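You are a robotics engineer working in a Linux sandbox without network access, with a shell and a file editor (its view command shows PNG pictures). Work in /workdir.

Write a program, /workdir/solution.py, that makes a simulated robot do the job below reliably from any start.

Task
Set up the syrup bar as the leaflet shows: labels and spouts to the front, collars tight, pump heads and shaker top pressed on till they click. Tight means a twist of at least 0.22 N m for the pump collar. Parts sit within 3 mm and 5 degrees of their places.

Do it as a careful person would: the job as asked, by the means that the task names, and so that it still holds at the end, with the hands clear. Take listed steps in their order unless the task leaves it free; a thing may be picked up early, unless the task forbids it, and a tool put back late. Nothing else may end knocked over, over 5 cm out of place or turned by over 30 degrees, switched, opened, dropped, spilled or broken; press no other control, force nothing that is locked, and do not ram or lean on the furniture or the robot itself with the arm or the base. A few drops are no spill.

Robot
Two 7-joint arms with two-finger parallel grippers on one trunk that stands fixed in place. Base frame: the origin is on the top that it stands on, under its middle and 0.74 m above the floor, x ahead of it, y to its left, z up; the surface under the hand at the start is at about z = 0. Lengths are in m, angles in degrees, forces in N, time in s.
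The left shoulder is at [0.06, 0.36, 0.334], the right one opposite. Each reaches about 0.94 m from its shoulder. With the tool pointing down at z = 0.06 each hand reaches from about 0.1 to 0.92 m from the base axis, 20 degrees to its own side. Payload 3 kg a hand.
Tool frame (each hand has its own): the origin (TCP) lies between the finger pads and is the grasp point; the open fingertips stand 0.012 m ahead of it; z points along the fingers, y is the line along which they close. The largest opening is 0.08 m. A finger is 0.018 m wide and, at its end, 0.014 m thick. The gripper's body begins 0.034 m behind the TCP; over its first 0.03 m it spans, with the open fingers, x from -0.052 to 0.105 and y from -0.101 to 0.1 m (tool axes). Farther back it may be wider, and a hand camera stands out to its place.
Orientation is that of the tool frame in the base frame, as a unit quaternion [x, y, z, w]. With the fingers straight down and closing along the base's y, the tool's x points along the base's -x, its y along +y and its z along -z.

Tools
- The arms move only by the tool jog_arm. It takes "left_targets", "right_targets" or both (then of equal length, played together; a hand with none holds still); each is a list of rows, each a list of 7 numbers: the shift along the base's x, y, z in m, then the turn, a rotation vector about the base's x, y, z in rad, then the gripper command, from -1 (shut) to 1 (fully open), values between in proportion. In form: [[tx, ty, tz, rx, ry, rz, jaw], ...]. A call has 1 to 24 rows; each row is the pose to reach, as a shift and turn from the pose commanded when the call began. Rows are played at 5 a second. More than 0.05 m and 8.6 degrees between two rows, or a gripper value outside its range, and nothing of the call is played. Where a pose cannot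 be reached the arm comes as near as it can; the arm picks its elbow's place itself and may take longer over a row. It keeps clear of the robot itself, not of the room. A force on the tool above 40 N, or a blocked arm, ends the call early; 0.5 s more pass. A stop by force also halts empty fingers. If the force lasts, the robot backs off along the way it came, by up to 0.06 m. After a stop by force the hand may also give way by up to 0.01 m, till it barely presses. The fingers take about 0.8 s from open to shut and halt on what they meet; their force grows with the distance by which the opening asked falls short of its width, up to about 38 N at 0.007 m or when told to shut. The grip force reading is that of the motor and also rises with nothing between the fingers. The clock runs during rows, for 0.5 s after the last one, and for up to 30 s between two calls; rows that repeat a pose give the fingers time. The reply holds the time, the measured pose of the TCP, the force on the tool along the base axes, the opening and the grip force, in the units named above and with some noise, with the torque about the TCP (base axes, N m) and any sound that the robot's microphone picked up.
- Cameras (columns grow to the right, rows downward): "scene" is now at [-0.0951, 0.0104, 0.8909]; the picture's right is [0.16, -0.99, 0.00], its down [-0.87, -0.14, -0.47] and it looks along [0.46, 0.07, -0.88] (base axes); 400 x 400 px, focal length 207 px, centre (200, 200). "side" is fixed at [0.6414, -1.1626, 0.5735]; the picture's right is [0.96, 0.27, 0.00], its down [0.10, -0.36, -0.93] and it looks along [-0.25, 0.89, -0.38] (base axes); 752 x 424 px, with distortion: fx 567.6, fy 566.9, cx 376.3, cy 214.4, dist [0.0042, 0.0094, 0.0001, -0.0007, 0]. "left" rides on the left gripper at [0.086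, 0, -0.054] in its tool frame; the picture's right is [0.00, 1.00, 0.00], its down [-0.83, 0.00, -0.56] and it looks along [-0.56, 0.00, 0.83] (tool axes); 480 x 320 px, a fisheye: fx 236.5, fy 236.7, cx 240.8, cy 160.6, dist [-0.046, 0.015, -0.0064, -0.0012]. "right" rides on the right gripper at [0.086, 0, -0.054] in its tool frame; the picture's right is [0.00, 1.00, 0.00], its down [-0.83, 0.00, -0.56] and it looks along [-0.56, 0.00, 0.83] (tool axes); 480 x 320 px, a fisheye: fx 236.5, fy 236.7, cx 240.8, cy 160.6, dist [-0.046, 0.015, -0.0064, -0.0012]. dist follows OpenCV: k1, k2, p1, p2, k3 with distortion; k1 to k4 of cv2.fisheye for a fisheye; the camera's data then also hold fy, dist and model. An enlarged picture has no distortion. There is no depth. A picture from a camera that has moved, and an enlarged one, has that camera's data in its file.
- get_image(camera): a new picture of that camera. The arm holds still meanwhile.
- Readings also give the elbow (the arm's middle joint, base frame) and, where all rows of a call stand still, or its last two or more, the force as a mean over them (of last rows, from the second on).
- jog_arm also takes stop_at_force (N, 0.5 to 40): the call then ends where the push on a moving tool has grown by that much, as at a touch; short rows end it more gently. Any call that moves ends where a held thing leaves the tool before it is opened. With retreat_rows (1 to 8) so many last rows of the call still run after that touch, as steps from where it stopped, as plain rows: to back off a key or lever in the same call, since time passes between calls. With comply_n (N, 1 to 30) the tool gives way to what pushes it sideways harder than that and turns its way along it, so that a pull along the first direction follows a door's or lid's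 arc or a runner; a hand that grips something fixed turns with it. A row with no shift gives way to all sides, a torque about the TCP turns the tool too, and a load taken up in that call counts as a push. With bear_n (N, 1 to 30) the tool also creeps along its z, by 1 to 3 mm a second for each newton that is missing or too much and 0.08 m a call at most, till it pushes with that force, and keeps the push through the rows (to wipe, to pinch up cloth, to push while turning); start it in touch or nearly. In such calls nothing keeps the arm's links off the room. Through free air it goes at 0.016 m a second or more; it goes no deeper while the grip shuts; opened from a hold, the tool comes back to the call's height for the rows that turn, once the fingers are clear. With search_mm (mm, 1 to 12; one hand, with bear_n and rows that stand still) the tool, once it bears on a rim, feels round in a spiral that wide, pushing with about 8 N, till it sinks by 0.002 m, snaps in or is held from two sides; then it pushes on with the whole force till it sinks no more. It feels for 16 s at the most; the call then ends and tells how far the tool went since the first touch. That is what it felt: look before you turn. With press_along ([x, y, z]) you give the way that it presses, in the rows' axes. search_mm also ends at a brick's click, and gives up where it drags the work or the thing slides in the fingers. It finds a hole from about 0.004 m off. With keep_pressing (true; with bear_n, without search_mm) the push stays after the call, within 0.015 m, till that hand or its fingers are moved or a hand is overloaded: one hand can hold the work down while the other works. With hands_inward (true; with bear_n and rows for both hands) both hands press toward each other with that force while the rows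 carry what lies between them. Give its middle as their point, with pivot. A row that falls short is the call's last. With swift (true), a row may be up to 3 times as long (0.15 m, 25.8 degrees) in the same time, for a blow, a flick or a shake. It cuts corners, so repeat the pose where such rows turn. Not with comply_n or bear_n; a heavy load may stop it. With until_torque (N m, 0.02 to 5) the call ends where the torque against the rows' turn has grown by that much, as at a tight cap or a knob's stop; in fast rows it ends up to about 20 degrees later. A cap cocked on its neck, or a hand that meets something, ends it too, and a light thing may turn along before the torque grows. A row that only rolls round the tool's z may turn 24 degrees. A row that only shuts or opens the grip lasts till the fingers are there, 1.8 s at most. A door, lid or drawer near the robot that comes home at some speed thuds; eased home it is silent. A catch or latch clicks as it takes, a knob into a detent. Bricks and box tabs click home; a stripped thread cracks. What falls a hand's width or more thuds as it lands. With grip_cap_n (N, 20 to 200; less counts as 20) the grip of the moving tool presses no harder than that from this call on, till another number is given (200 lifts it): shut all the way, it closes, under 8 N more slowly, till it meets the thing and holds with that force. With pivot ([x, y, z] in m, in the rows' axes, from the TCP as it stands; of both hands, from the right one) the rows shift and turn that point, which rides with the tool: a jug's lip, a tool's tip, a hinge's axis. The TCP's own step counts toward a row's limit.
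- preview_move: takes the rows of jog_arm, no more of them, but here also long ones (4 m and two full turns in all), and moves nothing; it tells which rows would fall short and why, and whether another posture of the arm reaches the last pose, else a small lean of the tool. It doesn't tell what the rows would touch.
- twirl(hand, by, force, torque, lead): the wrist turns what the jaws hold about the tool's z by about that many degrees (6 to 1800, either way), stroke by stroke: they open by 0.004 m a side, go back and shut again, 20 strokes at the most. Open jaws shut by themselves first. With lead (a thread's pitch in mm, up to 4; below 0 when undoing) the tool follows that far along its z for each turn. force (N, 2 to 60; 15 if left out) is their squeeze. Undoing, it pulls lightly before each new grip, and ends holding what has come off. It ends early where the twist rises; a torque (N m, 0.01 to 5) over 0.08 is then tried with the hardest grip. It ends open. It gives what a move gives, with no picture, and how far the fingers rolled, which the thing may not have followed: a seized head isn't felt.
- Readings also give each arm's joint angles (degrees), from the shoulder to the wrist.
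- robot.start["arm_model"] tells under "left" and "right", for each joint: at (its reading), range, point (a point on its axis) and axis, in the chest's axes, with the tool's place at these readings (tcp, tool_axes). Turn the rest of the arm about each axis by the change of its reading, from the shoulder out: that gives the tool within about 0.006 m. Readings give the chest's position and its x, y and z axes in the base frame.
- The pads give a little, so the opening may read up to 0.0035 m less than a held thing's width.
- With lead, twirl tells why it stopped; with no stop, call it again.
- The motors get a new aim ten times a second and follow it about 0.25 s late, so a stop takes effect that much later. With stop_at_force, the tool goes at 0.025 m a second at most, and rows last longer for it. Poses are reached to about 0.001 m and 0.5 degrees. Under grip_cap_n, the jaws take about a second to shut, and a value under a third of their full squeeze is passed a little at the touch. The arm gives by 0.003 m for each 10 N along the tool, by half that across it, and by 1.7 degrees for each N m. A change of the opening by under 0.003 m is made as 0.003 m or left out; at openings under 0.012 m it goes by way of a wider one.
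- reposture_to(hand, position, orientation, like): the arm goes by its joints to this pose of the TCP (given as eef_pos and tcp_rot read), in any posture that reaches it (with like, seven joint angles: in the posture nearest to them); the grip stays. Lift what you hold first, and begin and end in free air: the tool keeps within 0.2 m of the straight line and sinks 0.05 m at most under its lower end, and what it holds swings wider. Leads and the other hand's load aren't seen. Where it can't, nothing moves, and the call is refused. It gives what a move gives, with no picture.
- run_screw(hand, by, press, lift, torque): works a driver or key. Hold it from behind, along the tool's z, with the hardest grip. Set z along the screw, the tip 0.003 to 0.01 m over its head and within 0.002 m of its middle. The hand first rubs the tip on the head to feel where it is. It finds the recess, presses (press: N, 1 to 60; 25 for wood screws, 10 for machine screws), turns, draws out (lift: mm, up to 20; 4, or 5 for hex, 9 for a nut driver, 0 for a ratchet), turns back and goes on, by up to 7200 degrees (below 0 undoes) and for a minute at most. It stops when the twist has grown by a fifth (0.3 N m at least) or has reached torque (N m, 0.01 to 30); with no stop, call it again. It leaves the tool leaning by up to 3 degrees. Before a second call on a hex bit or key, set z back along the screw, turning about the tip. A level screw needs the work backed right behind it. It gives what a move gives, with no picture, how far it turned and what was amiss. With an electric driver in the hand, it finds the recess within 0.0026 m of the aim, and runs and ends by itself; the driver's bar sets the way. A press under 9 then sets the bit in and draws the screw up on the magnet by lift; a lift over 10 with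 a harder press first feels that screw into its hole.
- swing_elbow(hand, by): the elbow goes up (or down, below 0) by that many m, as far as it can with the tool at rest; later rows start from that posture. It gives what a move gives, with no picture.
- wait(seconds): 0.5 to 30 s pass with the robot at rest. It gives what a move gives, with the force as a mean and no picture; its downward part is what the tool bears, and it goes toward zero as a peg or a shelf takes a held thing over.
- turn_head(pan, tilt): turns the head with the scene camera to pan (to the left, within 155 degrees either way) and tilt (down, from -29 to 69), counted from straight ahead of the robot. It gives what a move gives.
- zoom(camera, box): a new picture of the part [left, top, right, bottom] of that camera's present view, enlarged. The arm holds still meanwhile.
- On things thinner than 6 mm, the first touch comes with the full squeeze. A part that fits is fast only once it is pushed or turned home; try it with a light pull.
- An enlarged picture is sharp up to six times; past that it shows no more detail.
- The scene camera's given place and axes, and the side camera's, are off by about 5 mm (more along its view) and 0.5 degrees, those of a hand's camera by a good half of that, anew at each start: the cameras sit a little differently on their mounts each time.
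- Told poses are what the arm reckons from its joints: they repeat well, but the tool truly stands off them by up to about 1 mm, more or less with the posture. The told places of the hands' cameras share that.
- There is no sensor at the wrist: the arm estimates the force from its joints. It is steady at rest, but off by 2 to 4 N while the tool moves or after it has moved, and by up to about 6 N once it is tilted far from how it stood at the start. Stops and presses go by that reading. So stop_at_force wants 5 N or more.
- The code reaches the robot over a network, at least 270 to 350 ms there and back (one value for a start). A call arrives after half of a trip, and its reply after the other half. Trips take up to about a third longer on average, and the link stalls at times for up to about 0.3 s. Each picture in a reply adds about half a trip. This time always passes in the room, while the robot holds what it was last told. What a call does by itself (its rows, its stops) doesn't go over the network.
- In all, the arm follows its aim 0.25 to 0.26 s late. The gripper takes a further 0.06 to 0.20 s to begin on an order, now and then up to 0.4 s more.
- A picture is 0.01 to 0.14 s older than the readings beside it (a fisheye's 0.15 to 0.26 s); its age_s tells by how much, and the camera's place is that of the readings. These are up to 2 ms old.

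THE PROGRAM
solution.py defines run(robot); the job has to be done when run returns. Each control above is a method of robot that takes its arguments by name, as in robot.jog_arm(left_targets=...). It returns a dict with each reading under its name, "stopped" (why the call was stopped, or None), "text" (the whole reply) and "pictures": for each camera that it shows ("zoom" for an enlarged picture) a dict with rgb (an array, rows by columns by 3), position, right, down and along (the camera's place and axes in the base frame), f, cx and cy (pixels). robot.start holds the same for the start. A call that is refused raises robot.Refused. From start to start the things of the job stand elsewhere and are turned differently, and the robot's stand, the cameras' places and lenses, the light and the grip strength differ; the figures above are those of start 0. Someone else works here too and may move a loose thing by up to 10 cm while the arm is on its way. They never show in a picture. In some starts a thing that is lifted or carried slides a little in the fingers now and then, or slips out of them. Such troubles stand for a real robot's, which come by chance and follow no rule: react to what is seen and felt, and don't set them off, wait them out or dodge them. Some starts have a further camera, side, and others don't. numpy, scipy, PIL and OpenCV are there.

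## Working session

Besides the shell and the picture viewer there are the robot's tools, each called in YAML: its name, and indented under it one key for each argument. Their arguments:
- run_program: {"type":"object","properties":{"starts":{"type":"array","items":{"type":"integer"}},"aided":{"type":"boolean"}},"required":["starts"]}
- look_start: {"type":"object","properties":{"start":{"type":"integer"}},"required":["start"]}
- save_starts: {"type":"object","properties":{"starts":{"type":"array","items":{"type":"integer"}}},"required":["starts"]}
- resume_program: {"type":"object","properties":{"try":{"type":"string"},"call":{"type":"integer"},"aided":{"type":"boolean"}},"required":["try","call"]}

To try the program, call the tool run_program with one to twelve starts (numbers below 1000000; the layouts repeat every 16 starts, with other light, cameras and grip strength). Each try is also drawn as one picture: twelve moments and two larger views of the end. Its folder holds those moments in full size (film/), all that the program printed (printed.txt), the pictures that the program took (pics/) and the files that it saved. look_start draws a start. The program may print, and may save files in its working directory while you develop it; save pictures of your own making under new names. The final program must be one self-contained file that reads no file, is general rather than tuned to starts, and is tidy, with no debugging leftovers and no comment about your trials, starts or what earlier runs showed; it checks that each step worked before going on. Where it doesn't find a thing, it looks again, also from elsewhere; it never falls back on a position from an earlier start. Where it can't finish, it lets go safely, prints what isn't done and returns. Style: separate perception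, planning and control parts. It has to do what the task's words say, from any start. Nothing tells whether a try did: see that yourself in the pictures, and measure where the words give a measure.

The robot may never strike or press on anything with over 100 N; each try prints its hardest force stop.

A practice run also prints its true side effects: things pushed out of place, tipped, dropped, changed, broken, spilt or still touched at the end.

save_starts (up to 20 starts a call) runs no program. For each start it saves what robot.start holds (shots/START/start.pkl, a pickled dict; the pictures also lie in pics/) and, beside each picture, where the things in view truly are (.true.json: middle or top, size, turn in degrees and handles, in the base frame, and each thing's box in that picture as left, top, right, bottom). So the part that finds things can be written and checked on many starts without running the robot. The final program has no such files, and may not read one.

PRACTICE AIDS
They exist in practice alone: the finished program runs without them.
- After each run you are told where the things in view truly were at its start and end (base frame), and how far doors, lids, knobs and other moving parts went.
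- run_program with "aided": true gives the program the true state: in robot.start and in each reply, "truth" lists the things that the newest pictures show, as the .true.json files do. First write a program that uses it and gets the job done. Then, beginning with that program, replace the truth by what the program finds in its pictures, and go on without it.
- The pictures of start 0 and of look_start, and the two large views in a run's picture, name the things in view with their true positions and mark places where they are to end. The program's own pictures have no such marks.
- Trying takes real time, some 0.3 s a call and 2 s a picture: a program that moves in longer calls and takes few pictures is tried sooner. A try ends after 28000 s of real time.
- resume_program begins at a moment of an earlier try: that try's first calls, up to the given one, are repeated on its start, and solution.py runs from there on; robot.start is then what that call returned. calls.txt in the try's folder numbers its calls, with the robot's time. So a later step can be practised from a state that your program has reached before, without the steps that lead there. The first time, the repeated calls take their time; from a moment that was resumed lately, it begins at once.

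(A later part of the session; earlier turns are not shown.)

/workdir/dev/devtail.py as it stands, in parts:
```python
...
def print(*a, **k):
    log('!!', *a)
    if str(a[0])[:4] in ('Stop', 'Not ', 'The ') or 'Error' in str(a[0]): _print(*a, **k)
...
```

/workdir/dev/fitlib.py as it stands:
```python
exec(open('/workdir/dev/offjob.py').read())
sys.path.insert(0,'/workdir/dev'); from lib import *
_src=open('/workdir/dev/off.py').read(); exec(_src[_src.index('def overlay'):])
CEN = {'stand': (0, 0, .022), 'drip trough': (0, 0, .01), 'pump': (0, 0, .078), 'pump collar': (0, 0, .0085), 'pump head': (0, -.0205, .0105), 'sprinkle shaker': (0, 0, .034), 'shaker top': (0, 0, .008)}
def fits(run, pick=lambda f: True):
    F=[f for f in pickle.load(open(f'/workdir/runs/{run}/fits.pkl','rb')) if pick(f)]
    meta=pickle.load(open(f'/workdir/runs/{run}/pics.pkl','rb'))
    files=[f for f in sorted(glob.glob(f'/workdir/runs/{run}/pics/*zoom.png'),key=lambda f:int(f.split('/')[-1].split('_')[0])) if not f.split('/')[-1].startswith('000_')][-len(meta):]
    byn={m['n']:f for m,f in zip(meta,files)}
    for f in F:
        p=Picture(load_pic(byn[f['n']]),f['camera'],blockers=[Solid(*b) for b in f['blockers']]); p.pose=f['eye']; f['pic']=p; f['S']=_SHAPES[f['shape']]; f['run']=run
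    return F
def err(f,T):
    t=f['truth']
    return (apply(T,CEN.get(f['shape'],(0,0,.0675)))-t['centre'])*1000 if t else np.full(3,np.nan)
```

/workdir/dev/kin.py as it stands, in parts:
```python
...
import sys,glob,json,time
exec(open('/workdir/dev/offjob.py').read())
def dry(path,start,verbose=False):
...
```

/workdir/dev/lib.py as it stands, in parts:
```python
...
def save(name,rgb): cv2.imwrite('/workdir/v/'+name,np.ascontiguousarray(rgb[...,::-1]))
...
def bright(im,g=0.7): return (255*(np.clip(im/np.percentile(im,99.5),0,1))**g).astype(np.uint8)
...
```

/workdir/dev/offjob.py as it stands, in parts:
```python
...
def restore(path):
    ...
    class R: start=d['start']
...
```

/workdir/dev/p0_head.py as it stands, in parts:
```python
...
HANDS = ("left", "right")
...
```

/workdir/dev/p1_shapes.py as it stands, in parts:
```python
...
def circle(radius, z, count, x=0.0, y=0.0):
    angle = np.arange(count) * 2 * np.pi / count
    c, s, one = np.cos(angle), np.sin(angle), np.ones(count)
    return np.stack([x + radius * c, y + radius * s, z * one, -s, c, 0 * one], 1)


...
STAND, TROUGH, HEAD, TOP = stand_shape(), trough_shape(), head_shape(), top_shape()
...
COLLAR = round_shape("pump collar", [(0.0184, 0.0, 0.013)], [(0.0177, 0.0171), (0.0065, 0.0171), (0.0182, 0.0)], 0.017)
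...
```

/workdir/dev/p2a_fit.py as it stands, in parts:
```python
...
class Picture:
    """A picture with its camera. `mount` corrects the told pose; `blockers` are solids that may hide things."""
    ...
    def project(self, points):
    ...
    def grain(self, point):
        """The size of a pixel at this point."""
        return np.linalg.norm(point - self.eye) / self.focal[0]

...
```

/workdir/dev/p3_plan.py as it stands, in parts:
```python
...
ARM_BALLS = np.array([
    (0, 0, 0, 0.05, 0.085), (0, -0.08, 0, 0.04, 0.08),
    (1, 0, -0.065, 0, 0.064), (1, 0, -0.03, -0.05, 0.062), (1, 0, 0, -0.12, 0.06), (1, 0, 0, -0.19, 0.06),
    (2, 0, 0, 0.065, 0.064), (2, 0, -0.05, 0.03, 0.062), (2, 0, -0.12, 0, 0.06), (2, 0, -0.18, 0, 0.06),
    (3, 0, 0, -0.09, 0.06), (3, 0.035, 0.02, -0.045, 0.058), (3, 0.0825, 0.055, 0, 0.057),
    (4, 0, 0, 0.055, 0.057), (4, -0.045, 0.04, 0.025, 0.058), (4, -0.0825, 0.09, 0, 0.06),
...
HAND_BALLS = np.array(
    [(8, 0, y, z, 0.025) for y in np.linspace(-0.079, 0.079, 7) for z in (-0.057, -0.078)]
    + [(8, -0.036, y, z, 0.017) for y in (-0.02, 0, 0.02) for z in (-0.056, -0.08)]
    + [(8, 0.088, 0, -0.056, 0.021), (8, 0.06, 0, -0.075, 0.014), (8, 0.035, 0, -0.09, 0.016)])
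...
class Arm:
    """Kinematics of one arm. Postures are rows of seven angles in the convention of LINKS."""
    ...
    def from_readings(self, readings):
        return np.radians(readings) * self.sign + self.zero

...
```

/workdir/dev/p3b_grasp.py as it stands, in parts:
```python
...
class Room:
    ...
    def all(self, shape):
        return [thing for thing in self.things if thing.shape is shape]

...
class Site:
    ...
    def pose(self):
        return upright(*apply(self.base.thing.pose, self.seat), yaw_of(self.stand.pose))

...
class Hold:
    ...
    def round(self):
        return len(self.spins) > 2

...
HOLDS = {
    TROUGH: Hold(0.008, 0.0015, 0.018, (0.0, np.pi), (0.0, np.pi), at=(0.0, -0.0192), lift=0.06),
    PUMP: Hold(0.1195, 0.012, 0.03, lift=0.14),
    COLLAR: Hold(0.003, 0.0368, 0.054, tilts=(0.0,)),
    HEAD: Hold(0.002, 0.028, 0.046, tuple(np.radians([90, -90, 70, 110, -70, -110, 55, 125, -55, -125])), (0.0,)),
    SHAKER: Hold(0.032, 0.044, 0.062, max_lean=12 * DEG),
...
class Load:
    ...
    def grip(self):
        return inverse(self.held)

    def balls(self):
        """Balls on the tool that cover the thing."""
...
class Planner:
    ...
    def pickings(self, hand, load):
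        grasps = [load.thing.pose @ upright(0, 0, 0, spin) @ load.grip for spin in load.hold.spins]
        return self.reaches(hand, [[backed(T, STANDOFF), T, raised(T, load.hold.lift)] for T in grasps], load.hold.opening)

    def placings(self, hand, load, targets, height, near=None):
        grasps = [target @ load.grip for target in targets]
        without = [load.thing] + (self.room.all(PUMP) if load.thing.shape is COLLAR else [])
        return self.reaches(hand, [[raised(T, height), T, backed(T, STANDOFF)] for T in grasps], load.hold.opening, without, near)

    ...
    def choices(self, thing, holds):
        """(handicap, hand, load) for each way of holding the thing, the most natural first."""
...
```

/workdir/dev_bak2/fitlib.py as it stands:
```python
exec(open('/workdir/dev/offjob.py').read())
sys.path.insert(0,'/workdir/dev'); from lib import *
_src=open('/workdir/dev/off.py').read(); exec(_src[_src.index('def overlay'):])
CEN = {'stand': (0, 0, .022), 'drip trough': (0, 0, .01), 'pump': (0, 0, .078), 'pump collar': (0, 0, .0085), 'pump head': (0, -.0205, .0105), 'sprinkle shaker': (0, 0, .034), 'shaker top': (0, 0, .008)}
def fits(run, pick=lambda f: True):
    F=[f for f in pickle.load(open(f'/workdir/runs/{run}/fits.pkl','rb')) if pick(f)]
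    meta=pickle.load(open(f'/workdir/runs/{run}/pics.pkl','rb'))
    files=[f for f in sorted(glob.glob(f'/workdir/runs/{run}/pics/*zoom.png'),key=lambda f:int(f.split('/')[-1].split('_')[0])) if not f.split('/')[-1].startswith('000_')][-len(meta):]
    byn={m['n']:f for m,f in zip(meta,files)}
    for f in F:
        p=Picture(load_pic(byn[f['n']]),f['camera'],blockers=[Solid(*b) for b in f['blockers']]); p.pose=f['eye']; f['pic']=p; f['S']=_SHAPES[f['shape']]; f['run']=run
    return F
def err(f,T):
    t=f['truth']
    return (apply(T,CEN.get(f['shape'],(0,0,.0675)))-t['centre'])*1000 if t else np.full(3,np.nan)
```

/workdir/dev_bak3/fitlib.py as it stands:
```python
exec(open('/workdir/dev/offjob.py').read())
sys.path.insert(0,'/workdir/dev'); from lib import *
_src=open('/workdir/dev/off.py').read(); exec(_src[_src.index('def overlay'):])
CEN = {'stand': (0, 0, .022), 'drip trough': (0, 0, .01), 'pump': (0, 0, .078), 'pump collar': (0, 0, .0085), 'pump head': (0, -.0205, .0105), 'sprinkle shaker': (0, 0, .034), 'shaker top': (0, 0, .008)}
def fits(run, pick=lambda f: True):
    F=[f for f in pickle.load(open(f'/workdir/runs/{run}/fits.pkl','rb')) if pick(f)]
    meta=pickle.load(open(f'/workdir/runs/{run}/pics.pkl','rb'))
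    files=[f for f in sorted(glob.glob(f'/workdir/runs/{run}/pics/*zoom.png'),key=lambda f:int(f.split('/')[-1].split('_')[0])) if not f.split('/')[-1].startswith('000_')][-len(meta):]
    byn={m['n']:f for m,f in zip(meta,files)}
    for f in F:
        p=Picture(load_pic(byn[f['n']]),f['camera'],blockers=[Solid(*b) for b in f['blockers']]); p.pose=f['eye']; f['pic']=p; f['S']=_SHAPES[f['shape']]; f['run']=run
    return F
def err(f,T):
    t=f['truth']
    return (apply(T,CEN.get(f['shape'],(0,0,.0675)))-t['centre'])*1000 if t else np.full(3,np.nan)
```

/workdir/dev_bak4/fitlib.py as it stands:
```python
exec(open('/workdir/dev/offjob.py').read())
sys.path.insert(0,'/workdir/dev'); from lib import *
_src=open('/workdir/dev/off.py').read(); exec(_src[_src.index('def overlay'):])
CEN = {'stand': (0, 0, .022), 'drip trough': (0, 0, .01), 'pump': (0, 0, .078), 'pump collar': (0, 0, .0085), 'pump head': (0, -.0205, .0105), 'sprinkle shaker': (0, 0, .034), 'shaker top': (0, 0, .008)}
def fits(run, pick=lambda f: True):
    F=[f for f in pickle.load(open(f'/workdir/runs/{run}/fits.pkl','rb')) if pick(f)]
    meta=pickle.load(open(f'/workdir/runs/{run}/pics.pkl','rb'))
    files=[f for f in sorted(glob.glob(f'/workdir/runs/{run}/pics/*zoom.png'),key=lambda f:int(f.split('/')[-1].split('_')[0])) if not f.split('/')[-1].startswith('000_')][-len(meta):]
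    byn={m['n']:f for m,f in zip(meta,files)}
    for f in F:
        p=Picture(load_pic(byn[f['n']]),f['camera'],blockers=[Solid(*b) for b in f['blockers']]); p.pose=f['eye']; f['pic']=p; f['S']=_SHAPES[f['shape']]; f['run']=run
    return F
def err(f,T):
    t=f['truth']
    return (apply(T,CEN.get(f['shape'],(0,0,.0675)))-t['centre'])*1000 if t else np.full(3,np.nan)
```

```bash
cd /workdir; export OMP_NUM_THREADS=1 OPENBLAS_NUM_THREADS=1; cat > t37.py <<'EOF'
exec(open('/workdir/dev/offjob.py').read())
job=restore('runs/027_start103/cp_40.pkl'); P=job.planner; site=job.sites[0]; th=job.room.all(TROUGH)[0]
print(site.pose[:3,3])
holds=[HOLDS[TROUGH]]+[replace(HOLDS[TROUGH], at=(x, -0.0192)) for x in (-0.05, 0.05,-.08,.08)]
for hc,hand,load in P.choices(th,holds):
    pk=P.pickings(hand,load); pl=P.placings(hand,load,site.targets,site.looks[0])
    if pl or pk: print(hand,load.hold.at[0],np.degrees(np.arcsin(-load.grip[2,0])).round(),load.grip[0,0].round(1),[round(r.cost,1) for r in pk[:1]],[round(r.cost,1) for r in pl[:1]],end=' | ')
EOF
python3 t37.py; echo; grep -nE "!!|TRUTH|==" runs/027_start101/log.txt | cut -c1-150 | head -40
```

```text
[0.356 0.2   0.016]
left -0.08 0.0 -1.0 [] [np.float64(5.9)] | left -0.08 0.0 1.0 [] [np.float64(6.6)] | left 0.08 0.0 -1.0 [] [np.float64(3.4)] | left 0.08 0.0 1.0 [] [np.float64(4.4)] | right -0.08 0.0 -1.0 [] [np.float64(3.5)] | right -0.08 0.0 1.0 [] [np.float64(2.5)] | right 0.08 0.0 -1.0 [] [np.float64(3.3)] | right 0.08 0.0 1.0 [] [np.float64(2.2)] | left -0.05 -15.0 1.0 [] [np.float64(5.8)] | left -0.05 15.0 -1.0 [] [np.float64(5.5)] | left -0.08 -15.0 -1.0 [] [np.float64(4.3)] | left -0.08 -15.0 1.0 [] [np.float64(6.1)] | left -0.08 15.0 1.0 [] [np.float64(5.7)] | left 0.08 -15.0 -1.0 [np.float64(5.2)] [np.float64(2.0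)] | left 0.08 15.0 1.0 [np.float64(6.0)] [np.float64(3.7)] | right -0.05 -15.0 1.0 [] [np.float64(2.6)] | right -0.05 15.0 -1.0 [] [np.float64(3.3)] | right -0.08 -15.0 -1.0 [] [np.float64(4.0)] | right -0.08 -15.0 1.0 [] [np.float64(3.0)] | right -0.08 15.0 1.0 [] [np.float64(2.9)] | right 0.08 -15.0 -1.0 [np.float64(2.6)] [np.float64(3.0)] | right 0.08 15.0 1.0 [np.float64(2.1)] [np.float64(1.9)] | left 0.05 27.0 0.9 [] [np.float64(3.4)] | left -0.08 27.0 -0.9 [np.float64(4.5)] [] | left 0.08 27.0 0.9 [np.float64(4.3)] [np.float64(3.3)] | left -0.05 -30.0 0.9 [] [np.float64(6.2)] | left 0.05 -30.0 -0.9 [] [np.float64(1.7)] | left -0.08 -30.0 0.9 [np.float64(2.7)] [np.float64(6.8)] | left 0.08 -30.0 -0.9 [np.float64(3.1)] [np.float64(1.7)] | right 0.05 27.0 0.9 [] [np.float64(1.9)] | right -0.08 27.0 -0.9 [np.float64(3.5)] [] | right 0.08 27.0 0.9 [np.float64(3.2)] [np.float64(1.9)] | right 0.05 -30.0 -0.9 [] [np.float64(2.3)] | right -0.08 -30.0 0.9 [np.float64(3.5)] [] | right 0.08 -30.0 -0.9 [np.float64(3.6)] [np.float64(2.5)] | left 0.05 -45.0 -0.7 [] [np.float64(1.7)] | left 0.08 -45.0 -0.7 [] [np.float64(1.7)] | right 0.05 -45.0 -0.7 [] [np.float64(3.3)] | right 0.08 -45.0 -0.7 [] [np.float64(3.3)] | 
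59:== drip trough
116:== cake batter flask
134:!! cake batter flask: the hand did not get through
171:== chocolate flask
207:== raspberry flask
244:== mint flask
283:== pump of the cake batter flask
315:== pump of the chocolate flask
328:!! pump of the chocolate flask: the hand did not get through
358:== pump of the raspberry flask
389:== pump of the mint flask
391:!! pump of the mint flask: the pump is out of reach
392:!! pump of the mint flask: the pump is out of reach
393:!! pump of the mint flask: the pump is out of reach
394:!! pump of the mint flask: the pump is out of reach
395:!! pump of the mint flask: the pump is out of reach
396:!! pump of the mint flask: the pump is out of reach
397:!! pump of the mint flask: the pump is out of reach
398:!! pump of the mint flask: the pump is out of reach
399:!! pump of the mint flask: the pump is out of reach
400:!! pump of the mint flask: the pump is out of reach
401:!! Stopped: the pump of the mint flask could not be fitted.
404:!! Not done, or not confirmed: pump of the mint flask, collar of the cake batter flask, collar of the chocolate flask, collar of the raspberry fla
```

```bash
cd /workdir; sed -n '122,142p;315,345p;386,391p' runs/027_start101/log.txt | grep -v "zoom {" | sed -E "s/ q \[[^]]*\]//; s/ T \[[^]]*\]//; s/the force on the tool changed by as much as was asked.*/FORCE/" | cut -c1-220
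```

```text
#65 reposture_to  l  t 143.1 p [0.4361, 0.244, 0.1977] F [1.1, 1.9, 0.0] w 0.0177 0.0 dq 0 
#66 jog_arm  l d=[0. 0. 0.] j=0.25 n=1 t 144.4 p [0.4361, 0.2439, 0.1976] F [1.1, 1.8, 0.0] w 0.0498 0.0  
   #67 measure cake batter flask 0.59 210 moved [ 0.8  0.6 -0. ] -0.1 ERR [ 0.9 -0.7 -0.5] yaw -0.3 tilt 0.0/0
#68 jog_arm  l d=[  0.8   0.6 -20. ] j=0.25 n=2 t 146.3 p [0.4368, 0.2436, 0.1782] F [0.5, 2.0, 1.1] w 0.0498 0.1  
#69 jog_arm {'stop_at_force': 10} l d=[  0.   0. -50.] j=0.25 n=3 t 149.1 p [0.4369, 0.2438, 0.1281] F [0.4, 1.5, 1.2] w 0.0498 0.1  
   #70 measure cake batter flask 0.64 210 moved [0.3 0.2 0. ] -0.2 ERR [ 1.2 -0.5 -0.5] yaw -0.5 tilt 0.0/0
#71 jog_arm  l d=[ 0.2  0.4 -0.1] j=0.25 n=1 t 150.8 p [0.4368, 0.245, 0.1279] F [0.6, 1.2, 0.0] w 0.0498 0.0  
#72 jog_arm  l d=[ 0.2 -0.3  0.1] j=0.25 n=1 t 151.8 p [0.4368, 0.2449, 0.128] F [0.7, 1.1, 0.0] w 0.0498 0.0  
#73 jog_arm  l d=[0. 0. 0.] j=-1.00 n=1 t 153.1 p [0.4373, 0.2437, 0.1284] F [1.7, 1.7, 1.4] w 0.028 28.2  
#74 jog_arm  l d=[ 0.  0. 60.] j=-1.00 n=5 t 154.8 p [0.4369, 0.244, 0.1879] F [0.0, 1.8, -1.6] w 0.0 19.4  stopped in row 5 (left hand): the held thing left the tool; the commanded pose is now the measured one
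!! cake batter flask: the hand did not get through
#75 jog_arm  l d=[0.4 0.4 0.1] j=-1.00 n=1 t 155.8 p [0.4369, 0.2441, 0.1878] F [0.0, 1.5, -0.9] w 0.0 19.6  
#76 reposture_to  l  t 157.6 p [0.4779, 0.3154, 0.2143] F [2.1, 1.3, -0.9] w 0.0 19.5 dq 1 
   #77 found cake batter flask [438. 243.   0.] ERR [ 0.4 -0.8 -0.5] yaw -0.7 tilt 0.0/0
#78 reposture_to  l  t 161.3 p [0.438, 0.2428, 0.1979] F [1.0, 2.0, -0.7] w 0.0 19.4 dq 2 
#79 jog_arm  l d=[0. 0. 0.] j=0.25 n=1 t 162.7 p [0.4378, 0.2429, 0.1979] F [1.1, 2.7, -0.4] w 0.05 0.0  
   #80 measure cake batter flask 0.58 210 moved [-0.   0.1 -0.2] 0.1 ERR [ 0.3 -0.7 -0.7] yaw -0.6 tilt 0.0/0
== pump of the chocolate flask
CHECKPOINT 202  cpu 92 real 393
#203 reposture_to  r  t 405.0 p [0.4683, -0.4074, 0.2674] F [0.9, 0.0, 0.6] w 0.0302 0.0 dq 1 
#204 reposture_to  r  t 406.2 p [0.4687, -0.4064, 0.2075] F [0.8, -0.5, 1.1] w 0.0302 0.0 dq 0 
#205 jog_arm  r d=[0. 0. 0.] j=-0.25 n=1 t 407.2 p [0.4687, -0.4064, 0.2074] F [0.9, -0.8, 1.0] w 0.0302 0.1  
   #206 measure pump 0.77 301 moved [-0.5  1.9  0.1] 0.0 ERR [-0.6 -0.5  0.1] yaw 0.0 tilt 0.0/0
#207 jog_arm  r d=[ -0.5   1.9 -20. ] j=-0.25 n=2 t 409.1 p [0.4683, -0.4043, 0.1872] F [0.7, 0.0, 0.6] w 0.0302 0.0  
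#208 jog_arm {'stop_at_force': 10} r d=[  0.   0. -50.] j=-0.25 n=3 t 411.8 p [0.4686, -0.4046, 0.1372] F [0.8, -0.3, 1.4] w 0.0302 0.0  
   #209 measure pump 0.82 314 moved [ 0.5 -0.   0.1] -0.0 ERR [-0.1 -0.5  0.1] yaw 0.0 tilt 0.1/0
#210 jog_arm  r d=[0. 0. 0.] j=-1.00 n=1 t 413.9 p [0.4685, -0.4046, 0.1373] F [0.9, -0.2, 1.3] w 0.0112 27.9  
#211 jog_arm  r d=[  0.   0. 140.] j=-1.00 n=10 t 416.5 p [0.468, -0.4042, 0.2661] F [1.6, 0.1, -0.6] w 0.0 20.4  stopped in row 10 (right hand): the held thing left the tool; the commanded pose is now the measured one
!! pump of the chocolate flask: the hand did not get through
#212 jog_arm  r d=[ 0.4 -0.3 11.4] j=-1.00 n=1 t 417.4 p [0.4682, -0.4043, 0.2773] F [0.7, 0.5, -0.9] w 0.0 20.1  
#213 reposture_to  r  t 425.3 p [0.4559, -0.4565, 0.2078] F [0.7, 0.8, 0.3] w 0.0 19.8 dq 1 
#214 jog_arm  r d=[0. 0. 0.] j=-0.25 n=1 t 426.7 p [0.4559, -0.4564, 0.2077] F [0.8, 0.7, 0.4] w 0.03 0.1  
   #215 measure pump 0.78 301 moved [-0.6  1.8  0.1] -0.1 ERR [-0.   0.1  0.1] yaw -0.0 tilt 0.1/0
#216 jog_arm  r d=[ -0.6   1.8 -20. ] j=-0.25 n=2 t 428.6 p [0.4551, -0.4546, 0.1875] F [0.7, 0.7, 1.5] w 0.03 0.1  
#217 jog_arm {'stop_at_force': 10} r d=[  0.   0. -50.] j=-0.25 n=3 t 431.4 p [0.4549, -0.4549, 0.1371] F [0.6, 0.1, 1.3] w 0.03 0.0  
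   #218 measure pump 0.82 314 moved [ 0.4 -0.1  0.1] 0.6 ERR [ 0.4 -0.   0.1] yaw 0.0 tilt 0.0/0
#219 jog_arm  r d=[0. 0. 0.] j=-1.00 n=1 t 433.5 p [0.4549, -0.4549, 0.1373] F [0.6, 0.0, 1.5] w 0.0112 27.7  
#220 jog_arm  r d=[  0.   0. 140.] j=-1.00 n=10 t 436.3 p [0.455, -0.4545, 0.2784] F [1.8, 0.6, -1.2] w 0.0112 28.1  
#221 reposture_to  r  t 439.2 p [0.4036, 0.0277, 0.3713] F [1.4, -1.1, 0.6] w 0.0112 27.8 dq 1 
#222 reposture_to  r  t 440.4 p [0.4039, 0.0275, 0.3107] F [1.6, 0.3, 0.6] w 0.0112 28.1 dq 1 
   #223 in hand 0.75 302 [0.3 0.5 0.1] [ 0.1  0.1 -0. ] ERR [-0.3  0.6  0.5] yaw -0.0 tilt 0.3/0 | before ERR [0.2 0.8 0.6] yaw 0.0 tilt 0.2/0
   #223 measure chocolate flask 0.78 188 moved [-0.5 -0.3 -0. ] 1.2 ERR [-1.   0.1 -0.6] yaw 0.7 tilt 0.0/0
#224 jog_arm  r d=[ 0.1 -0.2  0.1] j=-1.00 n=1 t 442.8 p [0.404, 0.0273, 0.3108] F [1.7, 0.2, 0.5] w 0.0112 27.8  
   #253 measure pump 0.7 174 moved [-0.2 -0.1  0.1] -0.0 ERR [-0.1  0.   0.1] yaw -0.0 tilt 0.0/0
   done pump of the raspberry flask [('raspberry s', [0.405, -0.05, 0.084], -90.0, 0), ('pump', [0.404, -0.05, 0.113], -60.0, 0)]
== pump of the mint flask
CHECKPOINT 253  cpu 121 real 479
!! pump of the mint flask: the pump is out of reach
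```

```bash
cd /workdir; for f in runs/0*/log.txt; do grep -n -B2 -A0 "left the tool" $f | sed -E "s/ q \[[^]]*\]//; s/ T \[[^]]*\]//; s/ F \[[^]]*\]//; s/; the commanded.*//" | cut -c1-170 | sed "s|^|${f:5:12} |"; done; grep -nE "!!|TRUTH|==" runs/027_start105/log.txt | cut -c1-190 | head -60
```

```text
027_start101 131-#72 jog_arm  l d=[ 0.2 -0.3  0.1] j=0.25 n=1 t 151.8 p [0.4368, 0.2449, 0.128] w 0.0498 0.0  
027_start101 132-#73 jog_arm  l d=[0. 0. 0.] j=-1.00 n=1 t 153.1 p [0.4373, 0.2437, 0.1284] w 0.028 28.2  
027_start101 133:#74 jog_arm  l d=[ 0.  0. 60.] j=-1.00 n=5 t 154.8 p [0.4369, 0.244, 0.1879] w 0.0 19.4  stopped in row 5 (left hand): the held thing left the tool
027_start101 --
027_start101 325-   #209 measure pump 0.82 314 moved [ 0.5 -0.   0.1] -0.0 ERR [-0.1 -0.5  0.1] yaw 0.0 tilt 0.1/0
027_start101 326-#210 jog_arm  r d=[0. 0. 0.] j=-1.00 n=1 t 413.9 p [0.4685, -0.4046, 0.1373] w 0.0112 27.9  
027_start101 327:#211 jog_arm  r d=[  0.   0. 140.] j=-1.00 n=10 t 416.5 p [0.468, -0.4042, 0.2661] w 0.0 20.4  stopped in row 10 (right hand): the held thing left the tool
027_start105 788-#523 reposture_to  l  t 1474.3 p [0.3769, 0.4199, 0.1463] w 0.0435 33.7 dq 0 
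027_start105 789-   #524 TRUTH new place sprinkle shaker [0.437, 0.425, 0.025] 31.0 88
027_start105 790:#524 reposture_to  l  t 1476.2 p [0.4799, 0.3373, 0.1857] w 0.0 5.7 dq 72 stopped (left hand): the held thing left the tool
027_start105 791:!! sprinkle shaker: the arm stopped on its way: stopped (left hand): the held thing left the tool
69:== drip trough
131:== cake batter flask
140:!! cake batter flask: the hand did not get through
170:== chocolate flask
204:== raspberry flask
241:== mint flask
278:== pump of the cake batter flask
310:== pump of the chocolate flask
340:== pump of the raspberry flask
370:== pump of the mint flask
401:== collar of the cake batter flask
433:== collar of the chocolate flask
465:!! collar of the chocolate flask: the arm stopped on its way: stopped (left hand): the arm was blocked (arm near the other arm); the commanded pose is now the measured one
496:!! collar of the chocolate flask: there is no way to get there
526:== collar of the raspberry flask
547:   #336 TRUTH new place pump collar [0.26, 0.0, 0.009] -162.0 0
583:== collar of the mint flask
638:== head of the cake batter flask
681:== head of the chocolate flask
709:== head of the raspberry flask
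739:== head of the mint flask
772:== sprinkle shaker
789:   #524 TRUTH new place sprinkle shaker [0.437, 0.425, 0.025] 31.0 88
791:!! sprinkle shaker: the arm stopped on its way: stopped (left hand): the held thing left the tool; the commanded pose is now the measured one
876:!! sprinkle shaker: a sprinkle shaker is not to be found
901:!! sprinkle shaker: the arm stopped on its way: stopped (left hand): the arm was blocked (arm near the other arm); the commanded pose is now the measured one
992:!! sprinkle shaker: a sprinkle shaker is not to be found
1056:!! sprinkle shaker: the sprinkle shaker is not where it was
1145:!! sprinkle shaker: a sprinkle shaker is not to be found
1236:!! sprinkle shaker: a sprinkle shaker is not to be found
1327:!! sprinkle shaker: a sprinkle shaker is not to be found
1415:!! sprinkle shaker: a sprinkle shaker is not to be found
1504:!! sprinkle shaker: a sprinkle shaker is not to be found
1505:!! Stopped: the sprinkle shaker could not be fitted.
1508:!! Not done, or not confirmed: sprinkle shaker, shaker top.
```

```bash
cd /workdir; sed -n '134,142p;458,467p;490,497p;778,792p;897,901p' runs/027_start105/log.txt | grep -v "zoom {" | sed -E "s/ T \[[^]]*\]//; s/the force on the tool changed by as much as was asked.*/FORCE/" | cut -c1-250; grep -c . runs/027_start105/calls.txt; tail -30 runs/027_start105/printed.txt | cut -c1-300; ls runs/027_start105 runs/027_start105/film
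```

```text
#72 reposture_to  r  t 161.3 p [0.2137, 0.3332, 0.1933] F [2.1, -1.1, -1.6] w 0.0175 0.0 q [22.5, 56.8, 63.5, 96.1, -32.3, 45.2, -52.5] dq 2 
#73 jog_arm  r d=[0. 0. 0.] j=0.25 n=1 t 162.7 p [0.2136, 0.3331, 0.1932] F [2.0, -1.1, -1.4] w 0.0496 0.1  
   #74 measure cake batter flask 0.58 212 moved [-3.  -4.1  0.1] 1.6 ERR [-1.5  0.9 -0.4] yaw 0.7 tilt 0.1/0
#75 jog_arm  r d=[ -9.7   2.1 -17.8] r1.6 j=0.25 n=2 t 164.6 p [0.2035, 0.335, 0.1752] F [2.0, -0.7, -1.9] w 0.0496 0.0  
#76 jog_arm {'stop_at_force': 10} r d=[-18.1  13.7 -44.6] j=0.25 n=3 t 166.9 p [0.1904, 0.3446, 0.1437] F [1.8, -1.3, -0.7] w 0.0496 0.1  right hand out of reach, approached as far as the arm can: row 3 (row 3: the arm would meet the robot's body; sh
!! cake batter flask: the hand did not get through
#77 jog_arm  r d=[ 20.4 -15.   49.4] j=0.25 n=3 t 168.3 p [0.2112, 0.3295, 0.1935] F [1.2, -1.0, -1.1] w 0.0496 0.0  
#78 reposture_to  r  t 174.0 p [0.2165, 0.3443, 0.1923] F [1.2, -0.6, -2.6] w 0.0496 0.1 q [31.2, 63.8, 63.5, 76.4, -28.8, 69.1, -85.5] dq 1 
#288 reposture_to {} REFUSED it found no way there; nothing moved right [0.411, -0.454, 0.842] [-15.0, -10.0, 0.0, 50.0, 0.0, 120.0, 0.0]
#288 reposture_to {} REFUSED it found no way there; nothing moved right [0.411, -0.454, 0.842] [-15.0, -10.0, 0.0, 50.0, 0.0, 120.0, 0.0]
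#288 jog_arm  r d=[ -4.1 -27.3   0.6] r4.6 j=-0.25 n=2 t 708.8 p [0.4109, -0.4539, 0.8428] F [0.5, 1.1, -0.3] w 0.0301 0.1  
#289 reposture_to {} REFUSED it found no way there; nothing moved left [0.234, -0.404, 0.285] [65.5, 57.4, 29.1, 40.6, -24.2, 86.0, -96.0]
#289 reposture_to {} REFUSED it found no way there; nothing moved left [0.234, -0.404, 0.285] [65.5, 57.4, 29.1, 40.6, -24.2, 86.0, -96.0]
#289 reposture_to {} REFUSED it found no way there; nothing moved left [0.234, -0.404, 0.285] [65.5, 57.4, 29.1, 40.6, -24.2, 86.0, -96.0]
#289 reposture_to  l  t 711.4 p [0.2427, -0.3964, 0.1165] F [0.1, 1.2, 0.6] w 0.0558 0.2 q [46.4, 80.8, 71.0, 52.4, -68.3, 81.6, -87.2] dq 38 the right upper arm leant on something, up to 8 N | stopped (left hand): the arm was blocked (arm near the o
!! collar of the chocolate flask: the arm stopped on its way: stopped (left hand): the arm was blocked (arm near the other arm); the commanded pose is now the measured one
#290 reposture_to  r  t 714.4 p [0.4234, -0.3597, 0.8425] F [0.3, -0.7, -0.3] w 0.0301 0.0 q [1.7, -9.6, -1.0, 49.4, -0.7, 120.5, 0.4] dq 2 
#291 reposture_to  l  t 716.4 p [0.2333, -0.4051, 0.2844] F [2.1, -0.4, -0.2] w 0.0558 0.0 q [63.6, 59.4, 35.9, 39.0, -30.0, 87.6, -64.7] dq 1 
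#296 reposture_to {} REFUSED it found no way there; nothing moved left [0.266, -0.408, 0.152] [62.6, 65.4, 27.7, 46.0, -26.2, 73.3, -49.8]
#296 reposture_to {} REFUSED it found no way there; nothing moved left [0.266, -0.408, 0.152] [62.6, 65.4, 27.7, 46.0, -26.2, 73.3, -49.8]
#296 reposture_to {} REFUSED it found no way there; nothing moved left [0.266, -0.408, 0.152] [62.6, 65.4, 27.7, 46.0, -26.2, 73.3, -49.8]
#296 reposture_to {} REFUSED it found no way there; nothing moved left [0.255, -0.411, 0.151] [59.7, 68.0, 37.6, 45.2, -35.8, 75.2, -47.9]
#296 reposture_to {} REFUSED it found no way there; nothing moved left [0.255, -0.411, 0.151] [59.7, 68.0, 37.6, 45.2, -35.8, 75.2, -47.9]
#296 reposture_to {} REFUSED it found no way there; nothing moved left [0.255, -0.411, 0.151] [59.7, 68.0, 37.6, 45.2, -35.8, 75.2, -47.9]
!! collar of the chocolate flask: there is no way to get there
#296 reposture_to  l  t 736.5 p [0.3515, -0.3717, 0.2623] F [0.4, 0.2, 0.1] w 0.0558 0.1 q [55.1, 59.8, 32.8, 40.8, -27.6, 84.7, -5.5] dq 3 
   #514 measure sprinkle shaker 0.46 300 moved [-2.8 -5.  -0.1] 0.2 ERR [-0.6 -0.7 -0.1] yaw -0.0 tilt 0.0/0
#515 jog_arm  l d=[ -7.2  -7.6 -19.3] j=0.55 n=2 t 1462.7 p [0.3889, 0.4263, 0.0936] F [0.8, -0.8, 0.9] w 0.0621 0.0  
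#516 jog_arm {'stop_at_force': 10} l d=[-11.2  -6.5 -48.3] j=0.55 n=3 t 1465.5 p [0.3779, 0.4199, 0.0461] F [0.4, 0.3, 1.6] w 0.0621 0.0  
   #517 measure sprinkle shaker 0.38 261 moved [-1.1 -1.3  0.5] 0.0 ERR [-1.8 -2.   0.5] yaw 0.0 tilt 0.0/0
#518 jog_arm  l d=[-0.4 -0.5 -0.1] j=0.55 n=1 t 1467.2 p [0.378, 0.4199, 0.0462] F [0.3, 0.4, 1.7] w 0.0621 0.2  
#519 jog_arm  l d=[-0.5 -0.5 -0.2] j=0.55 n=1 t 1468.2 p [0.378, 0.4188, 0.0463] F [0.2, 0.4, 1.4] w 0.0621 0.1  
#520 jog_arm  l d=[-0.5  0.1 -0.2] j=0.55 n=1 t 1469.2 p [0.3768, 0.419, 0.0451] F [-0.4, 0.9, 1.8] w 0.0621 0.1  
#521 jog_arm  l d=[0. 0. 0.] j=-1.00 n=1 t 1471.2 p [0.3769, 0.419, 0.0451] F [-0.3, 0.3, 1.8] w 0.0435 33.7  
#522 jog_arm  l d=[ 0.  0. 40.] j=-1.00 n=3 t 1472.5 p [0.3766, 0.4195, 0.0861] F [-0.2, 0.4, -0.3] w 0.0435 34.0  
#523 reposture_to  l  t 1474.3 p [0.3769, 0.4199, 0.1463] F [-0.2, 0.7, -0.8] w 0.0435 33.7 q [0.4, -10.8, -13.5, 160.7, 2.8, 43.7, -164.5] dq 0 
   #524 TRUTH new place sprinkle shaker [0.437, 0.425, 0.025] 31.0 88
#524 reposture_to  l  t 1476.2 p [0.4799, 0.3373, 0.1857] F [0.7, -0.6, 1.1] w 0.0 5.7 q [8.6, -0.9, -6.4, 141.3, 2.8, 54.1, -171.8] dq 72 stopped (left hand): the held thing left the tool; the commanded pose is now the measured one
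!! sprinkle shaker: the arm stopped on its way: stopped (left hand): the held thing left the tool; the commanded pose is now the measured one
#525 reposture_to  l  t 1479.4 p [0.4804, 0.4198, 0.2142] F [-0.9, 0.4, -0.3] w 0.0 26.7 q [-6.2, -10.4, -2.0, 149.9, -0.3, 40.5, -97.9] dq 1 
#629 reposture_to  r  t 1655.9 p [0.5478, -0.1911, 0.7581] F [1.0, -0.1, -0.3] w 0.0459 0.0 q [4.9, 6.6, 16.7, 47.0, -2.0, 111.2, -1.4] dq 3 
#630 reposture_to  r  t 1657.5 p [0.4231, -0.3593, 0.8423] F [1.7, -1.2, 0.3] w 0.0459 0.1 q [-6.4, -10.1, 4.4, 50.0, 1.8, 120.1, -0.9] dq 6 
#631 reposture_to  l  t 1660.1 p [0.2546, -0.3879, 0.3759] F [-0.3, 0.2, 1.2] w 0.0 26.2 q [56.0, 39.9, 28.0, 61.2, -7.9, 71.4, -41.7] dq 3 
#632 reposture_to  l  t 1661.6 p [0.2602, -0.3955, 0.2624] F [0.0, -0.4, -1.0] w 0.0 26.7 q [56.8, 44.2, 24.4, 70.0, -7.3, 58.6, -43.3] dq 11 stopped (left hand): the arm was blocked (arm near the other arm); the commanded pose is now the measured on
!! sprinkle shaker: the arm stopped on its way: stopped (left hand): the arm was blocked (arm near the other arm); the commanded pose is now the measured one
1228
Stopped: the sprinkle shaker could not be fitted.
Not done, or not confirmed: sprinkle shaker, shaker top.
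runs/027_start105:
calls.txt
cp_120.pkl
cp_146.pkl
cp_172.pkl
cp_194.pkl
cp_214.pkl
cp_234.pkl
cp_255.pkl
cp_280.pkl
cp_319.pkl
cp_365.pkl
cp_410.pkl
cp_42.pkl
cp_443.pkl
cp_463.pkl
cp_485.pkl
cp_510.pkl
cp_70.pkl
cp_97.pkl
film
film.png
fits.pkl
log.txt
pics
pics.pkl
printed.txt
solution.py

runs/027_start105/film:
00_0s.png
01_56s.png
02_138s.png
03_232s.png
04_376s.png
05_578s.png
06_901s.png
07_1214s.png
08_1498s.png
09_1844s.png
10_2273s.png
11_2746s.png
```

```bash
cd /workdir; export OMP_NUM_THREADS=1 OPENBLAS_NUM_THREADS=1; grep -hE "leant|blocked" runs/0*/log.txt | sed -E "s/ T \[[^]]*\]//; s/ F \[[^]]*\]//" | grep -v '^!!' | cut -c1-260; sed -n '440,458p' runs/027_start105/log.txt | grep -v REFUSED | grep reposture| sed -E "s/ T \[[^]]*\]//; s/ F \[[^]]*\]//" | cut -c1-160; cat > t38.py <<'EOF'
exec(open('/workdir/dev/offjob.py').read())
job=restore('runs/027_start105/cp_280.pkl'); A=job.body.arms
def gap(ql,qr):
    tab=np.vstack([ARM_BALLS,HAND_BALLS]); L=A['left'].balls(A['left'].from_readings(np.array(ql)),tab); R=A['right'].balls(A['right'].from_readings(np.array(qr)),tab)
    d=np.linalg.norm(L[:,None]-R[None],axis=-1)-tab[:,4][:,None]-tab[:,4][None]
    o=np.dstack(np.unravel_index(np.argsort(d.ravel())[:4],d.shape))[0]
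    print([(int(i),int(j),round(float(d[i,j])*1000)) for i,j in o],'fore-shoulder',np.linalg.norm(L[19]-R[6]).round(3))
gap([46.4, 80.8, 71.0, 52.4, -68.3, 81.6, -87.2],[-15,-10,0,50,0,120,0])
gap([56.8, 44.2, 24.4, 70.0, -7.3, 58.6, -43.3],[-6.4, -10.1, 4.4, 50.0, 1.8, 120.1, -0.9])
print([t.pose[:2,3] for t in job.room.all(COLLAR)])
EOF
python3 t38.py
```

```text
#38 jog_arm  l d=[-101.7  -36.   -28.9] r20.9 j=1.00 n=6 t 96.0 p [0.2618, -0.3875, 0.2124] w 0.08 0.1  left hand out of reach, approached as far as the arm can: row 6 (row 6: the arm would meet the other arm; short by 0.009 m and 2.0 degrees) | stopped in row
#287 jog_arm  r d=[-12.4 -94.1   0. ] r15.0 j=-0.25 n=5 t 706.6 p [0.4152, -0.4268, 0.8417] w 0.0301 0.0  stopped in row 5 (left hand): the arm was blocked (arm near the other arm); the commanded pose is now the measured one
#289 reposture_to  l  t 711.4 p [0.2427, -0.3964, 0.1165] w 0.0558 0.2 q [46.4, 80.8, 71.0, 52.4, -68.3, 81.6, -87.2] dq 38 the right upper arm leant on something, up to 8 N | stopped (left hand): the arm was blocked (arm near the other arm); the commanded pos
#632 reposture_to  l  t 1661.6 p [0.2602, -0.3955, 0.2624] w 0.0 26.7 q [56.8, 44.2, 24.4, 70.0, -7.3, 58.6, -43.3] dq 11 stopped (left hand): the arm was blocked (arm near the other arm); the commanded pose is now the measured one
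#40 jog_arm  l d=[-170.2  -86.8  -68.1] r3.4 j=1.00 n=11 t 108.6 p [0.2383, -0.3949, 0.2068] w 0.08 0.1  left hand out of reach, approached as far as the arm can: row 11 (row 11: the arm would meet the other arm; short by 0.009 m and 0.0 degrees) | the left fo
#43 jog_arm  r d=[-12.4 -94.1   0. ] r15.0 j=1.00 n=5 t 117.9 p [0.411, -0.4535, 0.8421] w 0.08 0.1  the right upper arm leant on something, up to 25 N
#44 jog_arm  l d=[-12.   -4.6  57.2] r1.9 j=1.00 n=3 t 120.5 p [0.2444, -0.3938, 0.2142] w 0.08 0.0  the left forearm leant on something, up to 25 N | stopped in row 2 (right hand): the arm was blocked; the commanded pose is now the measured one
[(21, 6, 70), (41, 4, 77), (40, 5, 78), (43, 4, 79)] fore-shoulder 0.279
[(26, 6, 52), (27, 6, 53), (26, 3, 67), (27, 7, 67)] fore-shoulder 0.317
[array([0.46 , 0.101]), array([ 0.188, -0.29 ]), array([ 0.304, -0.522]), array([ 0.234, -0.404])]
```

```bash
cd /workdir; export OMP_NUM_THREADS=1 OPENBLAS_NUM_THREADS=1; cat > t39.py <<'EOF'
exec(open('/workdir/dev/fitlib.py').read())
ims=[]
for s in range(16):
    st=pickle.load(open(f'shots/{s}/start.pkl','rb'))
    if 'side' not in st['pictures']: continue
    d=st['pictures']['side']; p=Picture(d,'side'); K=2
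    im=cv2.resize(d['rgb'],None,fx=K,fy=K,interpolation=cv2.INTER_CUBIC)
    for h in HANDS:
        a=Arm(h,st['arm_model'][h]); q=a.from_readings(np.array(st[h+'_joint angles']))
        for i,(c,r) in enumerate(zip(a.balls(q,ARM_BALLS),ARM_BALLS[:,4])):
            u=(p.project(c)*K).astype(int); cv2.circle(im,tuple(map(int,u)),int(K*r/p.grain(c)),(255,0,0) if i in(18,19,20) else (0,255,0),1)
    ims.append(im[:620]); print(s,np.round(d['position'],2))
    if len(ims)==2: break
save('a.png',np.vstack(ims))
EOF
python3 t39.py
```

```text
0 [ 0.64 -1.16  0.57]
1 [ 0.6  -1.02  0.44]
```

View /workdir/v/a.png

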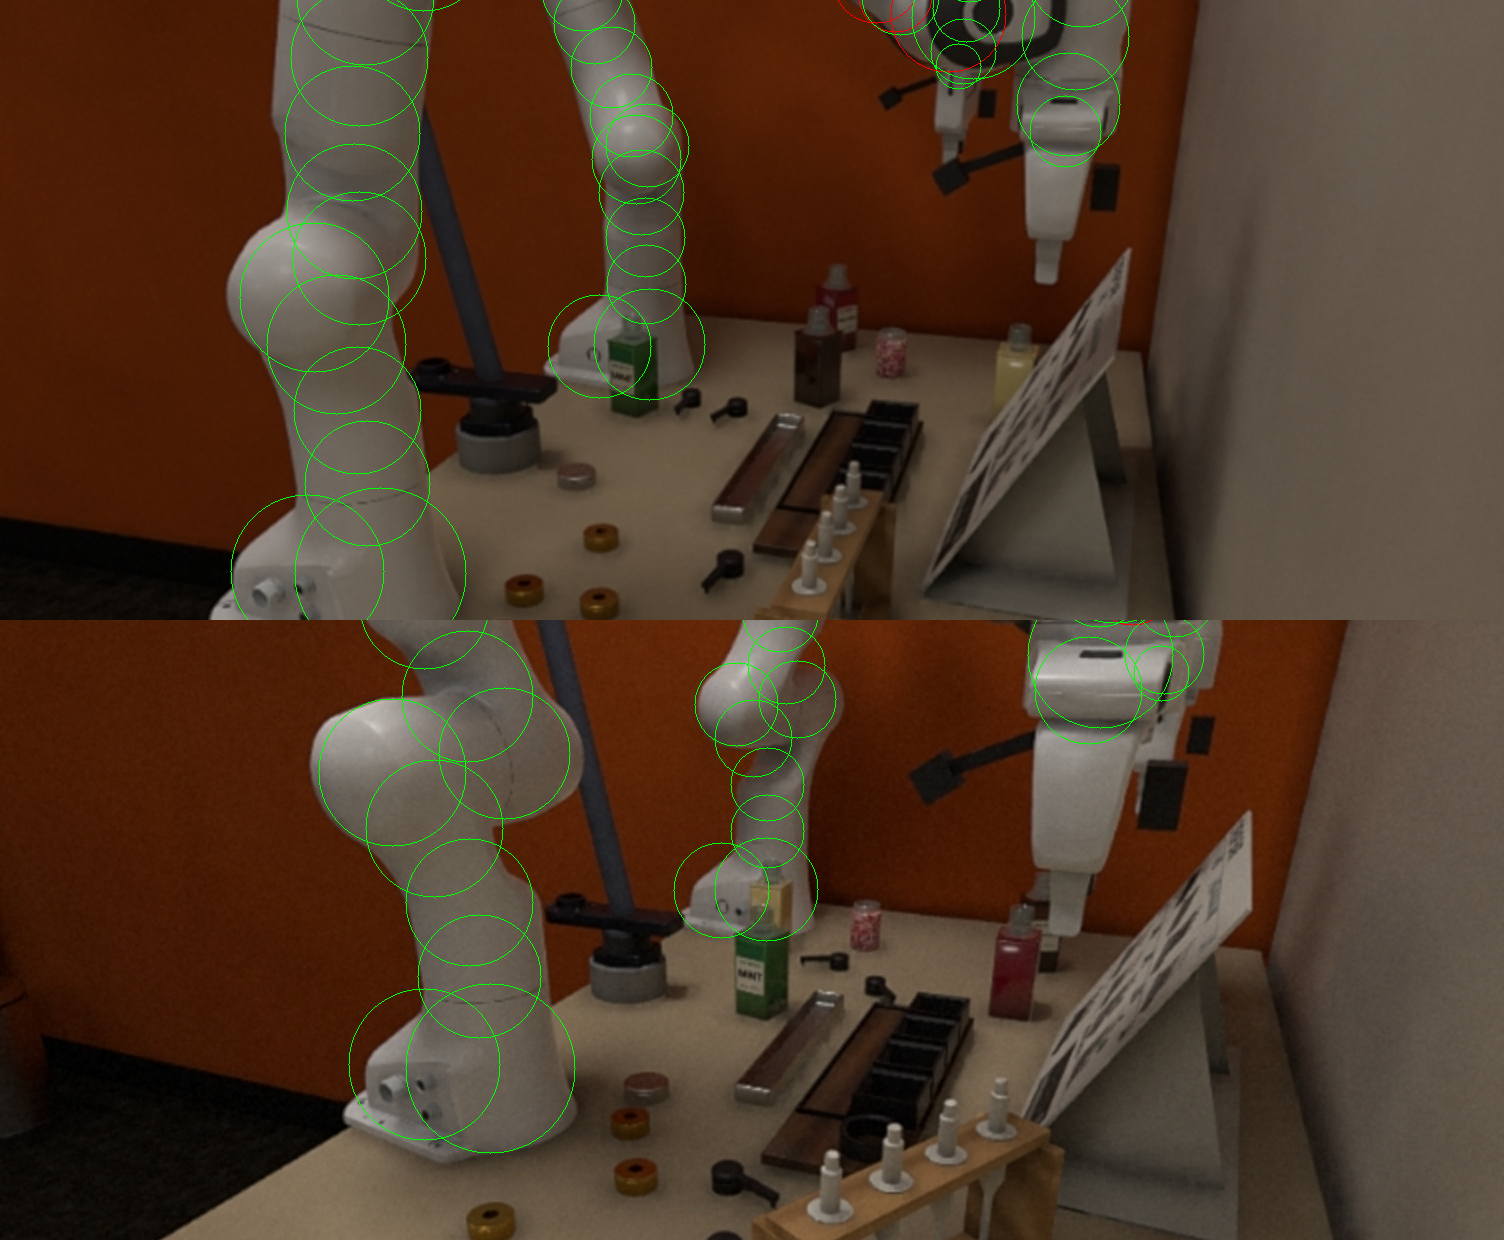

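```bash
cd /workdir; export OMP_NUM_THREADS=1 OPENBLAS_NUM_THREADS=1; cat > t39.py <<'EOF'
exec(open('/workdir/dev/fitlib.py').read())
ims=[]
for s in (0,5):
    st=pickle.load(open(f'shots/{s}/start.pkl','rb'))
    d=st['pictures']['scene']; p=Picture(d,'scene'); K=2
    im=cv2.resize(bright(d['rgb']),None,fx=K,fy=K,interpolation=cv2.INTER_CUBIC)
    for h in HANDS:
        a=Arm(h,st['arm_model'][h]); q=a.from_readings(np.array(st[h+'_joint angles']))
        for i,(c,r) in enumerate(zip(a.balls(q,ARM_BALLS),ARM_BALLS[:,4])):
            if i>=15 and i<22: u=(p.project(c)*K).astype(int); cv2.circle(im,tuple(map(int,u)),int(K*r/p.grain(c)),(255,0,0) if i in(18,19,20) else (0,255,0),1)
    ims.append(im[:480])
save('a.png',np.hstack(ims))
EOF
python3 t39.py
```

```text
(no output)
```

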